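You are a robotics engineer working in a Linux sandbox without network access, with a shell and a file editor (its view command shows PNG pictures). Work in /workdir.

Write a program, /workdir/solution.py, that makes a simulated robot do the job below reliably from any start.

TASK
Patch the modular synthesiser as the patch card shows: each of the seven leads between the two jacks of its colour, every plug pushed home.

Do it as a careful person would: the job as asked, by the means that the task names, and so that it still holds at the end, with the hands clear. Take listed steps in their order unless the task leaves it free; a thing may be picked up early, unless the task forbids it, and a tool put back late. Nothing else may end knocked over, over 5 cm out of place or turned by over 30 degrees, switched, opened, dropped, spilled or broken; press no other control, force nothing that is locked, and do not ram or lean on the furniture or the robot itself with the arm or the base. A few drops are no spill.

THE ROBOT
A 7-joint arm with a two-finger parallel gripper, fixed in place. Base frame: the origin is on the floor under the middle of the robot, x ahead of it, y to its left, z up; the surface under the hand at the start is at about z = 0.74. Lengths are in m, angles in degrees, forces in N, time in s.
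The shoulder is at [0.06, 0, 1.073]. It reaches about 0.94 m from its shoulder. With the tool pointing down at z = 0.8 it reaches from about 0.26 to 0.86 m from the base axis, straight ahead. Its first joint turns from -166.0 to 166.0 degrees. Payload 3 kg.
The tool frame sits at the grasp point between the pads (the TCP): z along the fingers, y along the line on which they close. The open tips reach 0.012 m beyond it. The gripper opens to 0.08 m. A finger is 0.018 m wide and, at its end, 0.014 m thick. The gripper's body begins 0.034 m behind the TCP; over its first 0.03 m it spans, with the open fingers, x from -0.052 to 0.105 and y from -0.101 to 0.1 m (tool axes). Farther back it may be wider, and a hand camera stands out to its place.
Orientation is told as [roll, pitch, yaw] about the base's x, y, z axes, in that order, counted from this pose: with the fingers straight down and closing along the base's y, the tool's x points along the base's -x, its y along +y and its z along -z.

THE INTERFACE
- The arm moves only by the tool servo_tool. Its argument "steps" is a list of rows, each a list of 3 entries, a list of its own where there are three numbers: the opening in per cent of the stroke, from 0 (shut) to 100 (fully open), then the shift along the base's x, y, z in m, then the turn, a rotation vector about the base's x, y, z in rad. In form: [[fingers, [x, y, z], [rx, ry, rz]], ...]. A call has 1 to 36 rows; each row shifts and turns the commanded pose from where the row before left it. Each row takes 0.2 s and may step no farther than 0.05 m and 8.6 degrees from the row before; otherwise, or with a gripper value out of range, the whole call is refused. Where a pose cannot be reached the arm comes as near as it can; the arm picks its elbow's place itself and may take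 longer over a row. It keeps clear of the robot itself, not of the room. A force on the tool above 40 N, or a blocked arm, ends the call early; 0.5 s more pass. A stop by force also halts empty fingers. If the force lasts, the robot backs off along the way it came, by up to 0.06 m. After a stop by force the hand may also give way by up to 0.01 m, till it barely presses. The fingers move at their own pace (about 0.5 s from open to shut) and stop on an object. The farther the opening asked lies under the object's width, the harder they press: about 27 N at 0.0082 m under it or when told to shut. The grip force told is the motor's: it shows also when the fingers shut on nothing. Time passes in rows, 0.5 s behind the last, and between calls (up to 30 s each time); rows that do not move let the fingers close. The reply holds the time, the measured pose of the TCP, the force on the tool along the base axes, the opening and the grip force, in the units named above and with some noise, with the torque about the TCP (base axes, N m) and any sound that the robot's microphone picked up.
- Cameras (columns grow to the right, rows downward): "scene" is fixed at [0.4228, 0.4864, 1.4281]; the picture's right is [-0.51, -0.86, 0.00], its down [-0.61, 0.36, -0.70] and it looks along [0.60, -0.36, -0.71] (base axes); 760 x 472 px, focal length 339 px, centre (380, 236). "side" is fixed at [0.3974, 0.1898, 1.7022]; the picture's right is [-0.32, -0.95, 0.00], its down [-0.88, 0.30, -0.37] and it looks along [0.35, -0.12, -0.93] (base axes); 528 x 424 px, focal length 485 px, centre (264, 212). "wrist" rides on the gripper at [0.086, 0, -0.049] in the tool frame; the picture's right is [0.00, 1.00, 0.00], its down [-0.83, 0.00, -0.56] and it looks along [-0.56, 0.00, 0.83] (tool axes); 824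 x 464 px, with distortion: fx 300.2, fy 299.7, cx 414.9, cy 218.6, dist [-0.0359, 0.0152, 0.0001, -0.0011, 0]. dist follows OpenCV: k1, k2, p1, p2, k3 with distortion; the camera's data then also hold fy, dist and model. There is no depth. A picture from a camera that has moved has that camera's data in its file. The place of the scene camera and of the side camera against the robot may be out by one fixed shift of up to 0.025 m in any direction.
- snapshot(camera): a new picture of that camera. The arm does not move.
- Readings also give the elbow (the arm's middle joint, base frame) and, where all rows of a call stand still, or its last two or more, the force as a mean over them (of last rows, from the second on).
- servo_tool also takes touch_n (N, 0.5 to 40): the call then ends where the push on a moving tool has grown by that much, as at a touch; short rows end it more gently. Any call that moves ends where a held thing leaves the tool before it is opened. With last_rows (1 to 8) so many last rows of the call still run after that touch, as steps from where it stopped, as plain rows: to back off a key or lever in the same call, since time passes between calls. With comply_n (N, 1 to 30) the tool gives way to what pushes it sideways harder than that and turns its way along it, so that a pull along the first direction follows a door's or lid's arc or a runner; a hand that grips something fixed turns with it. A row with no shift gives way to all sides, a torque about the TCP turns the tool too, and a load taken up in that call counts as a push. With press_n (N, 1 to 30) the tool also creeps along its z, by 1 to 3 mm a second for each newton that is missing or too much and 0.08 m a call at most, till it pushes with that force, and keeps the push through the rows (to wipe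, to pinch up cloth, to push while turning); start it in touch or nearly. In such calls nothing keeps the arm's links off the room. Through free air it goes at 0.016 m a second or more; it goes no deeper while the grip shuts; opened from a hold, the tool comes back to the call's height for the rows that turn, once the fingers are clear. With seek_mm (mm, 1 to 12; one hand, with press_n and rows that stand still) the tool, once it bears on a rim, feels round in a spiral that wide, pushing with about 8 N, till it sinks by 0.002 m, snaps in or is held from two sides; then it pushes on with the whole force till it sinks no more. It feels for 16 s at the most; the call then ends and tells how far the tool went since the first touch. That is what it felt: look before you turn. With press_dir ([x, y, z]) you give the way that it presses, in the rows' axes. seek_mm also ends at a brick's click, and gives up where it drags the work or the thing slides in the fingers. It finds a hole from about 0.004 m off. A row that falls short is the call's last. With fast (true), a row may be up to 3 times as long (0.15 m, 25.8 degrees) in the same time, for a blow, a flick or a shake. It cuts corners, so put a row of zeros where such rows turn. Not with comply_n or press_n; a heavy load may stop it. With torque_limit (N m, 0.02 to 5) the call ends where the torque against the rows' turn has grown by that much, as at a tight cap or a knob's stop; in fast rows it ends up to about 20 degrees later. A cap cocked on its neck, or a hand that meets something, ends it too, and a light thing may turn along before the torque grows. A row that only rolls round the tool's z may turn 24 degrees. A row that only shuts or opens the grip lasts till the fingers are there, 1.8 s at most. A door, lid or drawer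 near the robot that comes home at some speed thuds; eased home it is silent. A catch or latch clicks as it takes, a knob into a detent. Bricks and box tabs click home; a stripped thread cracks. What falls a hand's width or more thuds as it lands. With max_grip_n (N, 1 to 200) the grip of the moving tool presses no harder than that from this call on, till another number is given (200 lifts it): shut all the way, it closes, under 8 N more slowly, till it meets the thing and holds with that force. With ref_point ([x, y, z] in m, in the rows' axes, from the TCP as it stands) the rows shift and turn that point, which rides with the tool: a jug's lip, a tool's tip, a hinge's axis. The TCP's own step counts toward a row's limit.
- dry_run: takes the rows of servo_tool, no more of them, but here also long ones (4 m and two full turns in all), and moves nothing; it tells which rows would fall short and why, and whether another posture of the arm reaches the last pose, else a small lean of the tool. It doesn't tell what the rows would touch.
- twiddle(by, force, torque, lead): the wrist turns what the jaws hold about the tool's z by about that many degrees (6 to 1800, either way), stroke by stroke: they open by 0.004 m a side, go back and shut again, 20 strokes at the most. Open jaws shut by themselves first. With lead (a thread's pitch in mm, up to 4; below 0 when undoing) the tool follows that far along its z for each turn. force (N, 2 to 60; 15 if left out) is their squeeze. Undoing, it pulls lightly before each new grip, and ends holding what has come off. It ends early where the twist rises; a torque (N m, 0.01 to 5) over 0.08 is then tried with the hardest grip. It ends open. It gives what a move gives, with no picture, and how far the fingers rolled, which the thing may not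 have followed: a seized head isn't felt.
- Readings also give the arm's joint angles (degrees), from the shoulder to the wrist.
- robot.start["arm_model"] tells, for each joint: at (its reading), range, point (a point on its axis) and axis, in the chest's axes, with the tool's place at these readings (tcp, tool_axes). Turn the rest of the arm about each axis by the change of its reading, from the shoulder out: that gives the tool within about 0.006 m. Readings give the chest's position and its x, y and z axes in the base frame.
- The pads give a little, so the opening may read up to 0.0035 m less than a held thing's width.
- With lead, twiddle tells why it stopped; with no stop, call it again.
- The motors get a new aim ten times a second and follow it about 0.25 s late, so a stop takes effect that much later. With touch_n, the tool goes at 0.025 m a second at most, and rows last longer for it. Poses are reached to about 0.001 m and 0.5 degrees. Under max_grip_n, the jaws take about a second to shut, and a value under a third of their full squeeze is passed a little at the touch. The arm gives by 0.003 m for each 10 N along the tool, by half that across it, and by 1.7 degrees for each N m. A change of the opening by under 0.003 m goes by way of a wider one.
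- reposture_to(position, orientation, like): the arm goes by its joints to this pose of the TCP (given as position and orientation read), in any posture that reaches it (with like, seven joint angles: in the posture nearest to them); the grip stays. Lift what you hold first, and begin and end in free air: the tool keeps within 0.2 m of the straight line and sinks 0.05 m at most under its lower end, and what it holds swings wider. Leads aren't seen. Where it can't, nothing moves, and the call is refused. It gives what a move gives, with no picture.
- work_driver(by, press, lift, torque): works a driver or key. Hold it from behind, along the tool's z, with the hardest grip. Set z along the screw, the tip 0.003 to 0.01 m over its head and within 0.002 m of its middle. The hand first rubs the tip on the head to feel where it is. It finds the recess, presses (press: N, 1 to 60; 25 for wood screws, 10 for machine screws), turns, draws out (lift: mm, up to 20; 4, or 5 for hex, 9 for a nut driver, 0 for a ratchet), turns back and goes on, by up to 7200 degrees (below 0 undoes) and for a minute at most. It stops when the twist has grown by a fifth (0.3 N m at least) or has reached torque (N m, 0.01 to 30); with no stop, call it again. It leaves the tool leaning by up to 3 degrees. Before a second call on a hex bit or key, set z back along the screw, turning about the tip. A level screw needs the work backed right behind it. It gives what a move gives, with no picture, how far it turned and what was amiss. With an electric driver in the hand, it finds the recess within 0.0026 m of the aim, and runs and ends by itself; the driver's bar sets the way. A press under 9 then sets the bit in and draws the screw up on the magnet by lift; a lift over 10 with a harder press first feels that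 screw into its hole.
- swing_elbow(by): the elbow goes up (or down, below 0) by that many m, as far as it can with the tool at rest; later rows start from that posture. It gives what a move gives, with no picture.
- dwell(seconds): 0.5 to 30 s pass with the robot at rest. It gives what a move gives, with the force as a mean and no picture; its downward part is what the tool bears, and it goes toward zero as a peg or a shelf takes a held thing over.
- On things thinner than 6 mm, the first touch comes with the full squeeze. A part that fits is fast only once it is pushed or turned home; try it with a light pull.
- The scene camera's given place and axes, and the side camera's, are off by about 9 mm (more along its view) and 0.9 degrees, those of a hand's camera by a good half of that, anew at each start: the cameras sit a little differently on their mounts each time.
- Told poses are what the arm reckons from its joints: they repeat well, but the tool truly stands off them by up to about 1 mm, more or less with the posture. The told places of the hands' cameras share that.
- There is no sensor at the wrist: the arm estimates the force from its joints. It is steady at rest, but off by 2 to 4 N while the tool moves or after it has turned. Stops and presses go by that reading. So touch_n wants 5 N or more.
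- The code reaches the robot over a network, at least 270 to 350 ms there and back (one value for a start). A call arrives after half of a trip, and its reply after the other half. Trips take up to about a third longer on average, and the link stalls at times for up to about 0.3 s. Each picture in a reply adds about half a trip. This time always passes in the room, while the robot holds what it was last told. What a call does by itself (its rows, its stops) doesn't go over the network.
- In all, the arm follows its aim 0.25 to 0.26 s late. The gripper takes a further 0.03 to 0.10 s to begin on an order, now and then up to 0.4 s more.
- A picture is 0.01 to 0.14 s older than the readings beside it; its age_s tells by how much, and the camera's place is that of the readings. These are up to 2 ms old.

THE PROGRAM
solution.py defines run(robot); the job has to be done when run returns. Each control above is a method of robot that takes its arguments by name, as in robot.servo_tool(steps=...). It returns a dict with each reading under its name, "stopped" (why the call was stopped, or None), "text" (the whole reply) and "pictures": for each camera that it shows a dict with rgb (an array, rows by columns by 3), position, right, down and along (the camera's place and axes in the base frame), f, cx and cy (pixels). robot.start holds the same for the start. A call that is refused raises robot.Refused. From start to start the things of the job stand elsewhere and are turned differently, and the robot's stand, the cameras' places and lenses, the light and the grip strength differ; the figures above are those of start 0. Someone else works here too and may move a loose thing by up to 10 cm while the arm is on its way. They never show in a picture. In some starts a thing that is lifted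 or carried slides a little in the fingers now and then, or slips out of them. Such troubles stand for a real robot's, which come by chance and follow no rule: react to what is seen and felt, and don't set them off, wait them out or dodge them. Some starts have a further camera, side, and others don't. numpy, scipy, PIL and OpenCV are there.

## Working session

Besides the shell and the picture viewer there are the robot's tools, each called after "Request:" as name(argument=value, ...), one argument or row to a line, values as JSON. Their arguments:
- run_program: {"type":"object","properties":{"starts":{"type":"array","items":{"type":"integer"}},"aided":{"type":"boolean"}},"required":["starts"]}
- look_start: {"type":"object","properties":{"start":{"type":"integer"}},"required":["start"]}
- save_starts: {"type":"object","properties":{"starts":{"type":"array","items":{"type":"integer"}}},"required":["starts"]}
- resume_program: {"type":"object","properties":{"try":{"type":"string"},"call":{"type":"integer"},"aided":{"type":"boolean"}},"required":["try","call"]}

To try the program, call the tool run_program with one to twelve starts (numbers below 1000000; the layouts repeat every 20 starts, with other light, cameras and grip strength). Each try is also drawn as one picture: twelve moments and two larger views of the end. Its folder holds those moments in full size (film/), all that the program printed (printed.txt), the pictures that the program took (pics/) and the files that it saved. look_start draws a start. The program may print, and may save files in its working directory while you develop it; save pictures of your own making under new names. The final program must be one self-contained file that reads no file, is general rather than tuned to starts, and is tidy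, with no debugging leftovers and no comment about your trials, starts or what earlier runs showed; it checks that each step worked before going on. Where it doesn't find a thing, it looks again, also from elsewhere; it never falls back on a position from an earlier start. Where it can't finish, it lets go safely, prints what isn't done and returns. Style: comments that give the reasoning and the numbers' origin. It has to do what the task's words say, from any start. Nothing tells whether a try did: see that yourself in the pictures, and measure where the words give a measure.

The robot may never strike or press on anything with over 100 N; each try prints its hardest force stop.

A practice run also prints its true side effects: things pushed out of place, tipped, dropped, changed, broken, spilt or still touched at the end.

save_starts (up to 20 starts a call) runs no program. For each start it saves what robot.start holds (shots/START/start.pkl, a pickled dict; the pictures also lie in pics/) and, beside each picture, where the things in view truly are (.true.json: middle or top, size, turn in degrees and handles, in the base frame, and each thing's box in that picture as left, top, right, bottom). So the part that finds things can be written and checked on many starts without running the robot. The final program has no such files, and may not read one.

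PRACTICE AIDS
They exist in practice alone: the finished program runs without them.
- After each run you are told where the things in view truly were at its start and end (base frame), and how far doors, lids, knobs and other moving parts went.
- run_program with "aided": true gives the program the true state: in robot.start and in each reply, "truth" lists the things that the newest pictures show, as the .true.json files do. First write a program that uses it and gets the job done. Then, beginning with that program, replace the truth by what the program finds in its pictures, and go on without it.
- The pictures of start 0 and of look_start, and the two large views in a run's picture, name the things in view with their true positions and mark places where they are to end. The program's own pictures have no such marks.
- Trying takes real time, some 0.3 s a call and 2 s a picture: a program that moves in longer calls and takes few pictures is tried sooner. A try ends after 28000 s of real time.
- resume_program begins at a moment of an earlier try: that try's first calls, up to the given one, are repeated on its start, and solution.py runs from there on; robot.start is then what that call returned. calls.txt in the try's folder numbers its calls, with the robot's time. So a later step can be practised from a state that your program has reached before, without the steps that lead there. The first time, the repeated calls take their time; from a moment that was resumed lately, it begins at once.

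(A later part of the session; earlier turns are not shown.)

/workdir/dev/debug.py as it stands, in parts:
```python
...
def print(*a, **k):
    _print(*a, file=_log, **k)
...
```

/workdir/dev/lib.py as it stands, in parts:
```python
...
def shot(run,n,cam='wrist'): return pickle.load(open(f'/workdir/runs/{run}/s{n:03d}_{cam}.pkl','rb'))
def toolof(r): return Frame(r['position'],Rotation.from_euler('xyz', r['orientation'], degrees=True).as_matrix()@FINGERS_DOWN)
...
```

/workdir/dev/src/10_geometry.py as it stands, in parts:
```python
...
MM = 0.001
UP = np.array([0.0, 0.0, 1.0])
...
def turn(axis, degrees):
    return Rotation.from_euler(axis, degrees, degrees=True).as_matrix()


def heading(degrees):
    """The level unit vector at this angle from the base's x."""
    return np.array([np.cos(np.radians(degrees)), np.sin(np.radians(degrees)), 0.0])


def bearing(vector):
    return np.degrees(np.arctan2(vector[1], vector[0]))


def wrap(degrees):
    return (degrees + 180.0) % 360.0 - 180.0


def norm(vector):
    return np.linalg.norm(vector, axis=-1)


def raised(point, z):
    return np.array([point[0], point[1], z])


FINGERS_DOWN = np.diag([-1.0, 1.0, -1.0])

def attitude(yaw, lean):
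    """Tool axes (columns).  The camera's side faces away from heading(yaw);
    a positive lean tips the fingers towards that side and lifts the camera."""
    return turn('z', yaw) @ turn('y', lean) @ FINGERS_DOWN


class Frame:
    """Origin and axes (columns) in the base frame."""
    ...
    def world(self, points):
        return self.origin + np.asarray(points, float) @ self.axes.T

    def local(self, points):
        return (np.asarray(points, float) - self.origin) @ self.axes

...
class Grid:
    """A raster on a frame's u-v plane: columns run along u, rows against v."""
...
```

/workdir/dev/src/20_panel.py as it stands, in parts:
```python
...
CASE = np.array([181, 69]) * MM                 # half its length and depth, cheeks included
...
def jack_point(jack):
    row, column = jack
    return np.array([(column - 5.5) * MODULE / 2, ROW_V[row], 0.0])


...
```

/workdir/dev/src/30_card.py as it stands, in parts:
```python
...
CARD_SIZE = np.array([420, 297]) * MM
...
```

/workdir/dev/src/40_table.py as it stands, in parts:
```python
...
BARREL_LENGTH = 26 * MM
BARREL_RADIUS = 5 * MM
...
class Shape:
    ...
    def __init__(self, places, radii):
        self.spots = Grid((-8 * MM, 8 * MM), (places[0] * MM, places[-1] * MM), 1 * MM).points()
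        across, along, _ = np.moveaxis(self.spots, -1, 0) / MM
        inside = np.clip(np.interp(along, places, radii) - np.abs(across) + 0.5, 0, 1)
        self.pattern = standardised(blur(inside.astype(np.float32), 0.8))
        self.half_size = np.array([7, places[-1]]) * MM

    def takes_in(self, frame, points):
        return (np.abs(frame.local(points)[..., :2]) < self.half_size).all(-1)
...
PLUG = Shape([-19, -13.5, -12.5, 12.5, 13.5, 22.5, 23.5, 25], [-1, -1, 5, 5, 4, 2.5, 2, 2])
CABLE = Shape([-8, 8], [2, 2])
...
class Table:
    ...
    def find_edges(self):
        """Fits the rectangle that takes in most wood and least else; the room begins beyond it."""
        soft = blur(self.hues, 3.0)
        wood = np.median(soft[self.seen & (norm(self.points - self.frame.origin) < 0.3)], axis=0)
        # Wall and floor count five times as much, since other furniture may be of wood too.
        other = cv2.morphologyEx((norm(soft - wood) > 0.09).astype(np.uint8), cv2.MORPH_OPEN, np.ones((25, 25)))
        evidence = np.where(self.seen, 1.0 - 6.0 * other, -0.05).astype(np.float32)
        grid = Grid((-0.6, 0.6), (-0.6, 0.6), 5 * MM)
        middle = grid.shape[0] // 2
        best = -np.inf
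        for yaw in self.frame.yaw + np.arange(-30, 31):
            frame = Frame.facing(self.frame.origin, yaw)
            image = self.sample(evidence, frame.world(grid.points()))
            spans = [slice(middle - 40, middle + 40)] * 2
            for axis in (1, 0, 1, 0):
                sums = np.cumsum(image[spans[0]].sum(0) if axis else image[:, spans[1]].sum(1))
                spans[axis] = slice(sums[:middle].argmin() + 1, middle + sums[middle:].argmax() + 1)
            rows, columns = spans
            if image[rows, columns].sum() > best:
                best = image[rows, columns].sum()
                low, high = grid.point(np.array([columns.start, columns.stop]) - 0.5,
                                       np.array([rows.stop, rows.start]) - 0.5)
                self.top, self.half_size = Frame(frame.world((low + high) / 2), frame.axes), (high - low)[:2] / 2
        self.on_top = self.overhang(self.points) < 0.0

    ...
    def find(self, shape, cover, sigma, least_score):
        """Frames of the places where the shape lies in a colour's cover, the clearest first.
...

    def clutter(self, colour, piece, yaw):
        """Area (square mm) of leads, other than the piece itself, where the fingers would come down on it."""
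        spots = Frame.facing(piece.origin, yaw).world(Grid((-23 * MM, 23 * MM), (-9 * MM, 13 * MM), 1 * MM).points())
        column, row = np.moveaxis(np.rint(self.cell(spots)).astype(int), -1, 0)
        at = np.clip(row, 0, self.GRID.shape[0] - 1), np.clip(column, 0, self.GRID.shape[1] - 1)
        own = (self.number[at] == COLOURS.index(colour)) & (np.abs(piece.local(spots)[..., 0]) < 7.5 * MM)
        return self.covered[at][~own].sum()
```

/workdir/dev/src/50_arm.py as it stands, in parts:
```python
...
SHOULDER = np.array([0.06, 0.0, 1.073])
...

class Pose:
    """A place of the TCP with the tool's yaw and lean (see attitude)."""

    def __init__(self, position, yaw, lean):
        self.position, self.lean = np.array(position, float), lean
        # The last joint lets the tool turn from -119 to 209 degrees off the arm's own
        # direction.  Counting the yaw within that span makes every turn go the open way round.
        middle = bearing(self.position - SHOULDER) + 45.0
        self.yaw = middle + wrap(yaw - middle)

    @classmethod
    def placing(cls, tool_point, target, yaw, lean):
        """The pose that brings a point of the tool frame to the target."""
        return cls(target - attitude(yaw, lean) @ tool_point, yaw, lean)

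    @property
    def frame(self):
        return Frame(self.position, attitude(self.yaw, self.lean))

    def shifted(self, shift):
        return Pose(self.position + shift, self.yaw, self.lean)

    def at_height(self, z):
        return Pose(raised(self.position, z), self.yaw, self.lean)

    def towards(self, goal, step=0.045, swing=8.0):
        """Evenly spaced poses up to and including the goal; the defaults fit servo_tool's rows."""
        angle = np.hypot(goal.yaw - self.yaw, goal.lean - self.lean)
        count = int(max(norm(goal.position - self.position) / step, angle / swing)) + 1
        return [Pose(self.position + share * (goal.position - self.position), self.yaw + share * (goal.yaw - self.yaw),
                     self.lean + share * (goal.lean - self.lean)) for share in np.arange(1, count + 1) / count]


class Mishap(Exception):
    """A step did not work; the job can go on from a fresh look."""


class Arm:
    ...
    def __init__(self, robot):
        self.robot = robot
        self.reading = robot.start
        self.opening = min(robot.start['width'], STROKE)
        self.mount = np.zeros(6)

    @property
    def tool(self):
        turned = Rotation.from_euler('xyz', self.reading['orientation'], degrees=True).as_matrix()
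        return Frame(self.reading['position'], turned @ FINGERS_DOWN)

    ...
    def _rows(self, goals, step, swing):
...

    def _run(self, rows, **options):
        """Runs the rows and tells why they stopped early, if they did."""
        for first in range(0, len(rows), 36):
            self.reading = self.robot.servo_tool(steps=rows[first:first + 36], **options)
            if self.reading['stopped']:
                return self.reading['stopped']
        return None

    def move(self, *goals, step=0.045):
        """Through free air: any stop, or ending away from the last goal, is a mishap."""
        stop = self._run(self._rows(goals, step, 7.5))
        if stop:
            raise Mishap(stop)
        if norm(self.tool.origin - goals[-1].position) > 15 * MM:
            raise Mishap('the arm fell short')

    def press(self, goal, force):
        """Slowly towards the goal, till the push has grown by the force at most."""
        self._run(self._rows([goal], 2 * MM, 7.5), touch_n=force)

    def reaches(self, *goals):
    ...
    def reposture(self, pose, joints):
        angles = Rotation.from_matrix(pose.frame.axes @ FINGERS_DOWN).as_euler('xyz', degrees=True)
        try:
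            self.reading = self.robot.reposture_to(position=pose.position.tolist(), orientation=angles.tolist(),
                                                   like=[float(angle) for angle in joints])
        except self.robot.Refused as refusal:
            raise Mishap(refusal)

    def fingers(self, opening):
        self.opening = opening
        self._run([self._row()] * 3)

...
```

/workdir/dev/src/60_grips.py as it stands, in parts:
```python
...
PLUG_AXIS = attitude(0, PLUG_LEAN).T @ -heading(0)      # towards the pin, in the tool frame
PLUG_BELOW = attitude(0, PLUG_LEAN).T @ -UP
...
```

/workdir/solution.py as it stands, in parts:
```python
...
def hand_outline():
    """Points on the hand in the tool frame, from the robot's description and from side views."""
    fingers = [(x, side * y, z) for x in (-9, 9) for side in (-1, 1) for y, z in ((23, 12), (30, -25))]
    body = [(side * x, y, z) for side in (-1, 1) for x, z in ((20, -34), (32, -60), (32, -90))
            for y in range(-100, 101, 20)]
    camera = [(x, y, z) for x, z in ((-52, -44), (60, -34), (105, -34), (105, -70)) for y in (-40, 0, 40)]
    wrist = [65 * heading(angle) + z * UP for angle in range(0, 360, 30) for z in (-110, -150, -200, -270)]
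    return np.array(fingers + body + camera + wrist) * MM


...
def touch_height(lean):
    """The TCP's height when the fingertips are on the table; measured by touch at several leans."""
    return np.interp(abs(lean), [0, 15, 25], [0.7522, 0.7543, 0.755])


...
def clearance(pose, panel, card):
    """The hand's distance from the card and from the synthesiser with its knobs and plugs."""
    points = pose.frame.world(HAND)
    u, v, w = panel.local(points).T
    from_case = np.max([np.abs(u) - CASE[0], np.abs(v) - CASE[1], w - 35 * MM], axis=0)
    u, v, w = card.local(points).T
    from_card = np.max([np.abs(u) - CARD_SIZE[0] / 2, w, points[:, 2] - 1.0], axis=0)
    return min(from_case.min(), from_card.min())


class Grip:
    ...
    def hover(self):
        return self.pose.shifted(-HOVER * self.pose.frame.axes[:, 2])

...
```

```bash
cd /workdir; cat > dev/t10.py <<'E'
exec(open('/workdir/dev/lib.py').read())
import re
for run in sys.argv[1:]:
    L=open(f'runs/{run}/log.txt').read().split('\n'); n=None; out=[]
    for i,l in enumerate(L):
        m=re.match(r'\s+#(\d+) snap',l)
        if m: n=int(m.group(1))
        if l.startswith('held'):
            _,c,edge,drop,below=l.split(); s=shot(run,n); T=toolof(s['r'])
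            ps=[t for t in s['truth'] if c in t['name'] and 'plug' in t['name']]
            if not ps: continue
            p=min(ps,key=lambda t:norm(np.array(t['centre'])-T.origin)); loc=T.local(p['centre'])
            nxt=L[i+1][:44] if L[i+1][:4] in('poke','push') else ''
            out.append('%s %d edge %s below %s | true along %.1f below %.1f y %.1f tilt %s yaw %s  %s'%(c,n,edge,below,loc@PLUG_AXIS*1e3,loc@PLUG_BELOW*1e3,loc[1]*1e3,p['tilt'],p['yaw'],nxt))
        if l.startswith('MISHAP'): out.append(l[:60])
    idx=[i for i,o in enumerate(out) if 'go home' in o]
    for i in idx[:2]: print('\n'.join(out[i-8:i]));print()
E
python3 dev/t10.py 010_start0 010_start1 010_start7 | cut -c1-130
```

```text
blue 367 edge 15.1 below 10.0 | true along 10.4 below 8.8 y 0.3 tilt 1 yaw 6.0  push True 6.0
blue 378 edge 20.1 below 10.0 | true along 9.9 below 9.3 y -0.1 tilt 3 yaw 6.0  
blue 382 edge 19.6 below 10.0 | true along 10.0 below 9.2 y 0.5 tilt 5 yaw 7.0  
blue 387 edge 19.4 below 10.0 | true along 9.6 below 8.9 y 0.7 tilt 7 yaw 6.0  poke 0.0 [ 0.0005 -0.0001  0.0009] 14.9
blue 391 edge 18.9 below 10.0 | true along 9.5 below 8.8 y -0.3 tilt 6 yaw 6.0  poke 0.003 [ 0.0007  0.     -0.0056] 8.4
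blue 393 edge 19.4 below 10.0 | true along 9.7 below 8.6 y 0.3 tilt 6 yaw 7.0  push False 6.1
blue 395 edge 19.1 below 10.0 | true along 9.1 below 9.0 y 0.2 tilt 5 yaw 7.0  push False 5.7
blue 397 edge 19.1 below 10.0 | true along 9.5 below 9.2 y 0.1 tilt 4 yaw 7.0  push False 5.1

green 587 edge 19.6 below 10.0 | true along 9.7 below 8.9 y -0.6 tilt 0 yaw 26.0  
green 591 edge 19.4 below 10.0 | true along 9.9 below 8.4 y -0.3 tilt 1 yaw 26.0  
green 596 edge 19.1 below 10.0 | true along 8.8 below 9.3 y 0.3 tilt 0 yaw 26.0  poke 0.0 [ 0.0002  0.0001 -0.0056] 8.4
green 598 edge 12.6 below 10.0 | true along 9.4 below 8.9 y 0.3 tilt 0 yaw 26.0  push True 7.5
green 609 edge 19.4 below 10.0 | true along 9.7 below 9.1 y 0.0 tilt 1 yaw 26.0  
green 613 edge 19.4 below 10.0 | true along 9.0 below 9.7 y 0.3 tilt 1 yaw 26.0  
green 618 edge 19.6 below 10.0 | true along 9.9 below 9.4 y 0.2 tilt 0 yaw 26.0  poke 0.0 [ 0.0002 -0.     -0.006 ] 8.0
green 620 edge 14.6 below 10.0 | true along 9.1 below 9.2 y 0.1 tilt 0 yaw 26.0  push True 6.2

green 518 edge 19.6 below 9.8 | true along 8.9 below 9.9 y -0.5 tilt 90 yaw 14.0  
green 519 edge 19.6 below 9.8 | true along 8.9 below 9.9 y -0.5 tilt 90 yaw 14.0  
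green 523 edge 19.9 below 9.8 | true along 10.0 below 10.0 y -0.0 tilt 5 yaw -5.0  
green 528 edge 19.1 below 9.8 | true along 9.5 below 9.9 y 0.0 tilt 6 yaw -5.0  poke 0.0 [0.0002 0.0005 0.    ] 14.0
green 532 edge 18.6 below 9.8 | true along 9.0 below 9.2 y 0.4 tilt 6 yaw -5.0  poke 0.003 [ 0.0005  0.0005 -0.0049] 9.1
green 534 edge 18.6 below 9.8 | true along 9.1 below 9.4 y -0.6 tilt 5 yaw -5.0  push False 5.2
green 536 edge 18.4 below 9.8 | true along 9.0 below 9.4 y -0.5 tilt 5 yaw -5.0  push False 5.3
green 538 edge 18.9 below 9.8 | true along 8.8 below 9.0 y -0.4 tilt 5 yaw -5.0  push False 4.6

pink 1069 edge 19.4 below 10.1 | true along 8.0 below 7.5 y -0.2 tilt 75 yaw 7.0  
pink 1073 edge 19.6 below 10.1 | true along 7.7 below 9.1 y 0.3 tilt 14 yaw -47.0  
pink 1078 edge 19.1 below 10.1 | true along 7.5 below 8.7 y 0.2 tilt 15 yaw -48.0  poke 0.0 [-0.      0.0002 -0.0019] 12.1
pink 1082 edge 18.9 below 10.1 | true along 7.6 below 8.5 y -0.0 tilt 14 yaw -48.0  poke 0.003 [-0.0004  0.0004 -0.0015] 12.5
pink 1086 edge 18.9 below 10.1 | true along 7.5 below 7.8 y -0.4 tilt 15 yaw -48.0  poke -0.003 [ 0.0001 -0.0002 -0.0047] 9.3
pink 1088 edge 17.1 below 10.1 | true along 7.8 below 8.0 y -0.4 tilt 14 yaw -47.0  push False 7.4
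pink 1090 edge 15.6 below 10.1 | true along 7.8 below 8.1 y -0.5 tilt 15 yaw -47.0  push False 8.9
pink 1092 edge 16.1 below 10.1 | true along 7.7 below 7.9 y -0.5 tilt 15 yaw -47.0  push False 8.4

red 69 edge 21.9 below 10.3 | true along 10.3 below 8.9 y 0.3 tilt 83 yaw 4.0  
red 73 edge 21.6 below 10.3 | true along 10.2 below 8.9 y 0.9 tilt 8 yaw -77.0  
red 78 edge 21.4 below 10.3 | true along 10.7 below 8.8 y 0.4 tilt 8 yaw -77.0  poke 0.0 [ 0.0003 -0.0012 -0.0023] 11.7
red 82 edge 21.4 below 10.3 | true along 10.0 below 9.1 y 0.3 tilt 8 yaw -77.0  poke 0.003 [ 0.0007 -0.0001 -0.0009] 13.1
red 86 edge 21.1 below 10.3 | true along 10.0 below 9.4 y 0.9 tilt 8 yaw -77.0  poke -0.003 [-0.      0.0003 -0.0047] 9.3
red 88 edge 21.1 below 10.3 | true along 10.2 below 9.8 y 1.0 tilt 8 yaw -77.0  push False 4.5
red 90 edge 21.4 below 10.3 | true along 10.2 below 9.0 y 1.4 tilt 8 yaw -77.0  push False 4.2
red 92 edge 21.1 below 10.3 | true along 10.1 below 8.9 y 1.3 tilt 8 yaw -77.0  push False 4.4

green 517 edge 19.6 below 10.7 | true along 7.6 below 8.6 y 0.3 tilt 80 yaw 146.0  
green 521 edge 18.1 below 10.7 | true along 6.9 below 9.0 y 0.8 tilt 10 yaw 45.0  
green 526 edge 18.4 below 10.7 | true along 7.6 below 9.4 y 1.2 tilt 10 yaw 45.0  poke 0.0 [ 0.0003 -0.0006 -0.0014] 12.6
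green 530 edge 18.9 below 10.7 | true along 7.1 below 10.0 y 0.6 tilt 10 yaw 45.0  poke 0.003 [ 0.0004  0.0002 -0.0014] 12.6
green 534 edge 18.9 below 10.7 | true along 7.9 below 9.0 y 0.6 tilt 10 yaw 45.0  poke -0.003 [ 0.0004  0.0004 -0.0055] 8.5
green 536 edge 18.4 below 10.7 | true along 7.5 below 8.9 y 0.7 tilt 10 yaw 45.0  push False 5.5
green 538 edge 18.6 below 10.7 | true along 7.5 below 9.0 y 0.7 tilt 10 yaw 46.0  push False 5.3
green 540 edge 18.4 below 10.7 | true along 7.6 below 8.8 y 0.7 tilt 10 yaw 46.0  push False 5.6
```

```bash
cd /workdir; cp -r dev/src dev/src_v1; python3 - <<'E'
import re
p='dev/src/10_geometry.py'; s=open(p).read()
s=s.replace('''def attitude(yaw, lean):
    """Tool axes (columns).  The camera's side faces away from heading(yaw);
    a positive lean tips the fingers towards that side and lifts the camera."""
    return turn('z', yaw) @ turn('y', lean) @ FINGERS_DOWN
''','''def attitude(yaw, lean, roll=0.0):
    """Tool axes (columns).  The camera's side faces away from heading(yaw); a positive lean
    tips the fingers towards that side and lifts the camera.  A roll lowers one finger."""
    return turn('ZXY', [yaw, roll, lean]) @ FINGERS_DOWN
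''')
open(p,'w').write(s)
p='dev/src/50_arm.py'; s=open(p).read()
a=s.index('class Pose:'); b=s.index('class Mishap')
s=s[:a]+'''class Pose:
    """A place of the TCP with the tool's yaw, lean and roll (see attitude)."""

    def __init__(self, position, yaw, lean, roll=0.0):
        self.position, self.lean, self.roll = np.array(position, float), lean, roll
        # The last joint lets the tool turn from -119 to 209 degrees off the arm's own
        # direction.  Counting the yaw within that span makes every turn go the open way round.
        middle = bearing(self.position - SHOULDER) + 45.0
        self.yaw = middle + wrap(yaw - middle)
        self.angles = np.array([self.yaw, lean, roll])
        self.frame = Frame(self.position, attitude(*self.angles))

    @classmethod
    def placing(cls, tool_point, target, *angles):
        """The pose that brings a point of the tool frame to the target."""
        return cls(target - attitude(*angles) @ tool_point, *angles)

    def shifted(self, shift):
        return Pose(self.position + shift, *self.angles)

    def at_height(self, z):
        return Pose(raised(self.position, z), *self.angles)

    def backed(self, distance):
        return self.shifted(-distance * self.frame.axes[:, 2])

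    def towards(self, goal, step, swing):
        """Evenly spaced poses up to and including the goal."""
        shift, turned = goal.position - self.position, goal.angles - self.angles
        count = int(max(norm(shift) / step, norm(turned) / swing)) + 1
        return [Pose(self.position + share * shift, *(self.angles + share * turned))
                for share in np.arange(1, count + 1) / count]


'''+s[b:]
a=s.index('    @property\n    def pose'); b=s.index('    @property\n    def width')
s=s[:a]+'''    @property
    def pose(self):
        yaw, roll, lean = Rotation.from_matrix(self.tool.axes @ FINGERS_DOWN).as_euler('ZXY', degrees=True)
        return Pose(self.tool.origin, yaw, lean, roll)

'''+s[b:]
s=s.replace('''        self.mount = np.zeros(6)

''','''        self.mount = np.zeros(6)
        self.sounds = []

''',1)
s=s.replace('''            self.reading = self.robot.servo_tool(steps=rows[first:first + 36], **options)
''','''            self._note(self.robot.servo_tool(steps=rows[first:first + 36], **options))
''')
s=s.replace('''    def _run(self''','''    def _note(self, reading):
        self.reading = reading
        for line in reading['text'].splitlines():
            if line.startswith('heard'):
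                self.sounds += [sound for sound in ('snap', 'pop') if sound in line]

    def _run(self''')
s=s.replace('''    def press(self, goal, force):
        """Slowly towards the goal, till the push has grown by the force at most."""
        self._run(self._rows([goal], 2 * MM, 7.5), touch_n=force)
''','''    def feel(self, force, *goals, step=2 * MM):
        """Slowly through the goals; tells whether the push grew by the force before the end."""
        return bool(self._run(self._rows(goals, step, 4.0), touch_n=force))
''')
s=s.replace('''            self.reading = self.robot.reposture_to(position=pose.position.tolist(), orientation=angles.tolist(),
                                                   like=[float(angle) for angle in joints])
''','''            self._note(self.robot.reposture_to(position=pose.position.tolist(), orientation=angles.tolist(),
                                               like=[float(angle) for angle in joints]))
''')
s=s.replace('''    def fingers(self''','''    def settle(self, pose):
        """Goes to a pose in free air, and ends with the elbow up and the wrist unfolded."""
        joints = self.reading['joint angles']
        if abs(joints[2]) > 30 or abs(joints[4]) > 60:
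            azimuth = bearing(pose.position - SHOULDER)
            self.reposture(pose, [azimuth, -10, 0, 135, 0, 70, azimuth - pose.yaw])
        else:
            self.move(pose)

    def fingers(self''')
open(p,'w').write(s)
E
grep -n "heard" runs/010_start0/log.txt | head -3 | grep -o "heard.*"; grep -h -o "heard[^]]*" runs/010_start*/log.txt | sed 's/[0-9.]\+/N/g' | sort | uniq -c
cat > dev/src/60_grips.py <<'E'


# ---------------------------------------------------------------- choosing a grip
# A plug lies level and has to go in upright.  The hand takes it leaning 45 degrees over the
# cable and plugs it leaning 45 degrees the other way: more either way, and the hand's body or
# its camera would meet the table.  A plug that can't be taken so is first pinched from above
# and laid on the free table in front of the synthesiser.

PLUG_LEAN = 45.0
PLUG_AXIS = attitude(0, PLUG_LEAN).T @ -heading(0)      # towards the pin, in the tool frame
PLUG_BELOW = attitude(0, PLUG_LEAN).T @ -UP
GRIP_BEHIND_FRONT = 21 * MM                     # the pads then bear on the barrel's rear half
FINGER_WIDTH, FINGER_THICKNESS = 18 * MM, 14 * MM
PLAY = 8 * MM                                   # between the open pads and what they come down on
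APPROACH_OPENING = 2 * BARREL_RADIUS + PLAY
HOVER = 60 * MM                                 # back along the fingers: the camera then looks past them


def hand_outline():
    """Points on the hand in the tool frame, from the robot's description and from side views."""
    fingers = [(x, side * y, z) for x in (-9, 9) for side in (-1, 1) for y, z in ((23, 12), (30, -25))]
    body = [(side * x, y, z) for side in (-1, 1) for x, z in ((20, -34), (32, -60), (32, -90))
            for y in range(-100, 101, 20)]
    camera = [(x, y, z) for x, z in ((-52, -44), (60, -34), (105, -34), (105, -70)) for y in (-40, 0, 40)]
    wrist = [radius * heading(angle) + z * UP for angle in range(0, 360, 30)
             for radius, z in ((50, -110), (50, -130), (52, -150), (60, -175), (65, -200), (65, -270))]
    return np.array(fingers + body + camera + wrist) * MM


HAND = hand_outline()


def touch_height(lean, roll=0.0):
    """The TCP's height when the fingertips are on the table; measured by touch at several leans."""
    lowered = (APPROACH_OPENING / 2 + FINGER_THICKNESS) * abs(np.sin(np.radians(roll)))
    return np.interp(abs(lean), [0, 15, 25], [0.7522, 0.7543, 0.755]) + lowered


def strain(pose):
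    """0 well within the arm's reach, rising to 1 and beyond at its limits.

    The wrist lies 0.21 m behind the TCP and 0.088 m off the tool's axis.  The arm spans up to
    0.715 m to it; under 0.3 m the forearm comes into line with the tool, and the wrist flips.
    """
    along = pose.frame.axes[:, 2]
    way = pose.position - 0.2104 * along - SHOULDER
    ahead = way @ along
    span = np.hypot(ahead, norm(way - ahead * along) - 0.088)
    turned = pose.yaw - bearing(pose.position - SHOULDER)
    return max(0.0, (span - 0.68) / 0.03, (0.32 - span) / 0.06, (0.33 - norm(pose.position[:2])) / 0.04,
               (abs(turned - 45) - 145) / 12)


def clearance(pose, panel, card, plugged):
    """The hand's distance from the card and from the synthesiser with its knobs and plugs."""
    points = pose.frame.world(HAND)
    boxes = [((0, 0), CASE, 0.0), ((0, 24 * MM), (165 * MM, 12 * MM), 22 * MM)]     # middle, half size, top
    boxes += [(jack_point(jack)[:2], (15 * MM, 10 * MM), 45 * MM) for jack in plugged]
    local = panel.local(points)
    gaps = [np.maximum((np.abs(local[:, :2] - middle) - half).max(1), local[:, 2] - top) for middle, half, top in boxes]
    u, _, w = card.local(points).T
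    return np.min(gaps + [np.max([np.abs(u) - CARD_SIZE[0] / 2, w, points[:, 2] - 1.0], axis=0)])


class Grip:
    """A way to take a piece of a lead: a plug ready for a jack, or a pinch that only serves to move it."""

    def __init__(self, piece, shape, pose, opening, cost):
        self.piece, self.shape, self.pose, self.opening, self.cost = piece, shape, pose, opening, cost
        self.ready = pose.lean == PLUG_LEAN
        self.hover = pose.backed(HOVER)
        self.reversed = abs(wrap(pose.yaw - piece.yaw)) > 90      # the camera is on the cable's side

    @classmethod
    def on_plug(cls, plug):
        place = plug.world([0, GRIP_BEHIND_FRONT - BARREL_LENGTH / 2, 0])
        pose = Pose(raised(place, touch_height(PLUG_LEAN)), plug.yaw, PLUG_LEAN)
        return cls(plug, PLUG, pose, APPROACH_OPENING, 0.0)

    @classmethod
    def pinches(cls, piece, shape, cost):
        """A lead turns into line with the pads, so these may be askew.  A lean or a roll gains reach;
        rolled by more than 10 degrees, the higher pad would miss the barrel's widest part."""
        for askew, roll in [(0, 0), (-20, 0), (20, 0), (-35, 0), (35, 0)] + [(0, -10), (0, 10)] * (shape is PLUG):
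            slant = np.radians(abs(askew))
            opening = shape.thickness / np.cos(slant) + FINGER_WIDTH * np.tan(slant) + PLAY
            for yaw in piece.yaw + askew + np.array([0, 180]):
                for lean in (0, -15, 15, 30):
                    # The fingertips' middle, or their lower corner when leaning, comes down on the lead.
                    tips = np.array([-7 * MM * np.sign(lean), 0, 10 * MM])
                    pose = Pose.placing(tips, piece.origin, yaw, lean, roll).at_height(touch_height(lean, roll))
                    yield cls(piece, shape, pose, opening, cost + abs(askew) / 30 + abs(lean) / 50 + abs(roll) / 20)

    def is_like(self, other, distance):
        return (self.ready == other.ready and norm(self.pose.position - other.pose.position) < distance
                and norm(self.pose.angles - other.pose.angles) < 9 + 6 * self.ready)


def hindrance(grip, table, colour, plugged):
    """What the arm's reach, the room and other leads add to a grip's cost; infinite if they forbid it."""
    stretch = strain(grip.pose)
    if stretch > 1:
        return np.inf
    room = min(clearance(pose, table.panel, table.card, plugged) for pose in (grip.pose, grip.hover))
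    overhang = table.overhang(grip.hover.frame.world(HAND)).max()       # a shelf may stand right beside the table
    if room < 4 * MM or overhang > (0.0 if grip.ready else 0.02):
        return np.inf
    clutter = table.clutter(colour, grip.piece, grip.pose.yaw, grip.opening / 2 + FINGER_THICKNESS)
    if grip.ready and clutter > 25:
        return np.inf
    return 2 * stretch + clutter / 15 + max(0, 1 - room / 0.02) + 60 * max(0, overhang + 0.01)


def possible_grips(table, colour, plugged):
    """The grips on a lead that the map and the room allow."""
    def allowed(grips):
        for grip in grips:
            grip.cost += hindrance(grip, table, colour, plugged)
            if grip.cost < np.inf:
                yield grip

    cover = table.cover(colour)
    plugs = table.find(PLUG, cover, 3.5, 0.75)
    grips = list(allowed(Grip.on_plug(plug) for plug in plugs))
    for plug in plugs:
        grips += allowed(Grip.pinches(plug, PLUG, 3.0))
    return grips


def cable_grips(table, colour, plugged):
    cover = table.cover(colour)
    plugs = table.find(PLUG, cover, 3.5, 0.75)
    grips = []
    for cable in table.find(CABLE, cover, 1.2, 0.8):
        # Held near one end, the lead hangs with its plugs far apart.
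        from_end = min([norm(cable.origin - plug.origin) for plug in plugs] + [0.15])
        for grip in Grip.pinches(cable, CABLE, 5.5 + 15 * from_end):
            grip.cost += hindrance(grip, table, colour, plugged)
            if grip.cost < np.inf:
                grips.append(grip)
    return grips
E
python3 - <<'E'
p='/workdir/dev/src/40_table.py'; s=open(p).read()
s=s.replace('''        self.half_size = np.array([7, places[-1]]) * MM
''','''        self.half_size = np.array([7, places[-1]]) * MM
        self.thickness = 2 * max(radii) * MM
''')
s=s.replace("self.on_top = self.overhang(self.points) < 0.0","self.on_top = self.overhang(self.points) < -20 * MM        # a shelf's side may pass for a colour")
s=s.replace('''    def clutter(self, colour, piece, yaw):''','''    def clutter(self, colour, piece, yaw, reach):''')
s=s.replace("Grid((-23 * MM, 23 * MM), (-9 * MM, 13 * MM), 1 * MM)","Grid((-reach, reach), (-9 * MM, 13 * MM), 1 * MM)")
open(p,'w').write(s)
E
```

```text
heard: snap']
heard: pop']
heard: snap']
     72 heard: pop'
     86 heard: snap'
      5 heard: thud'
```

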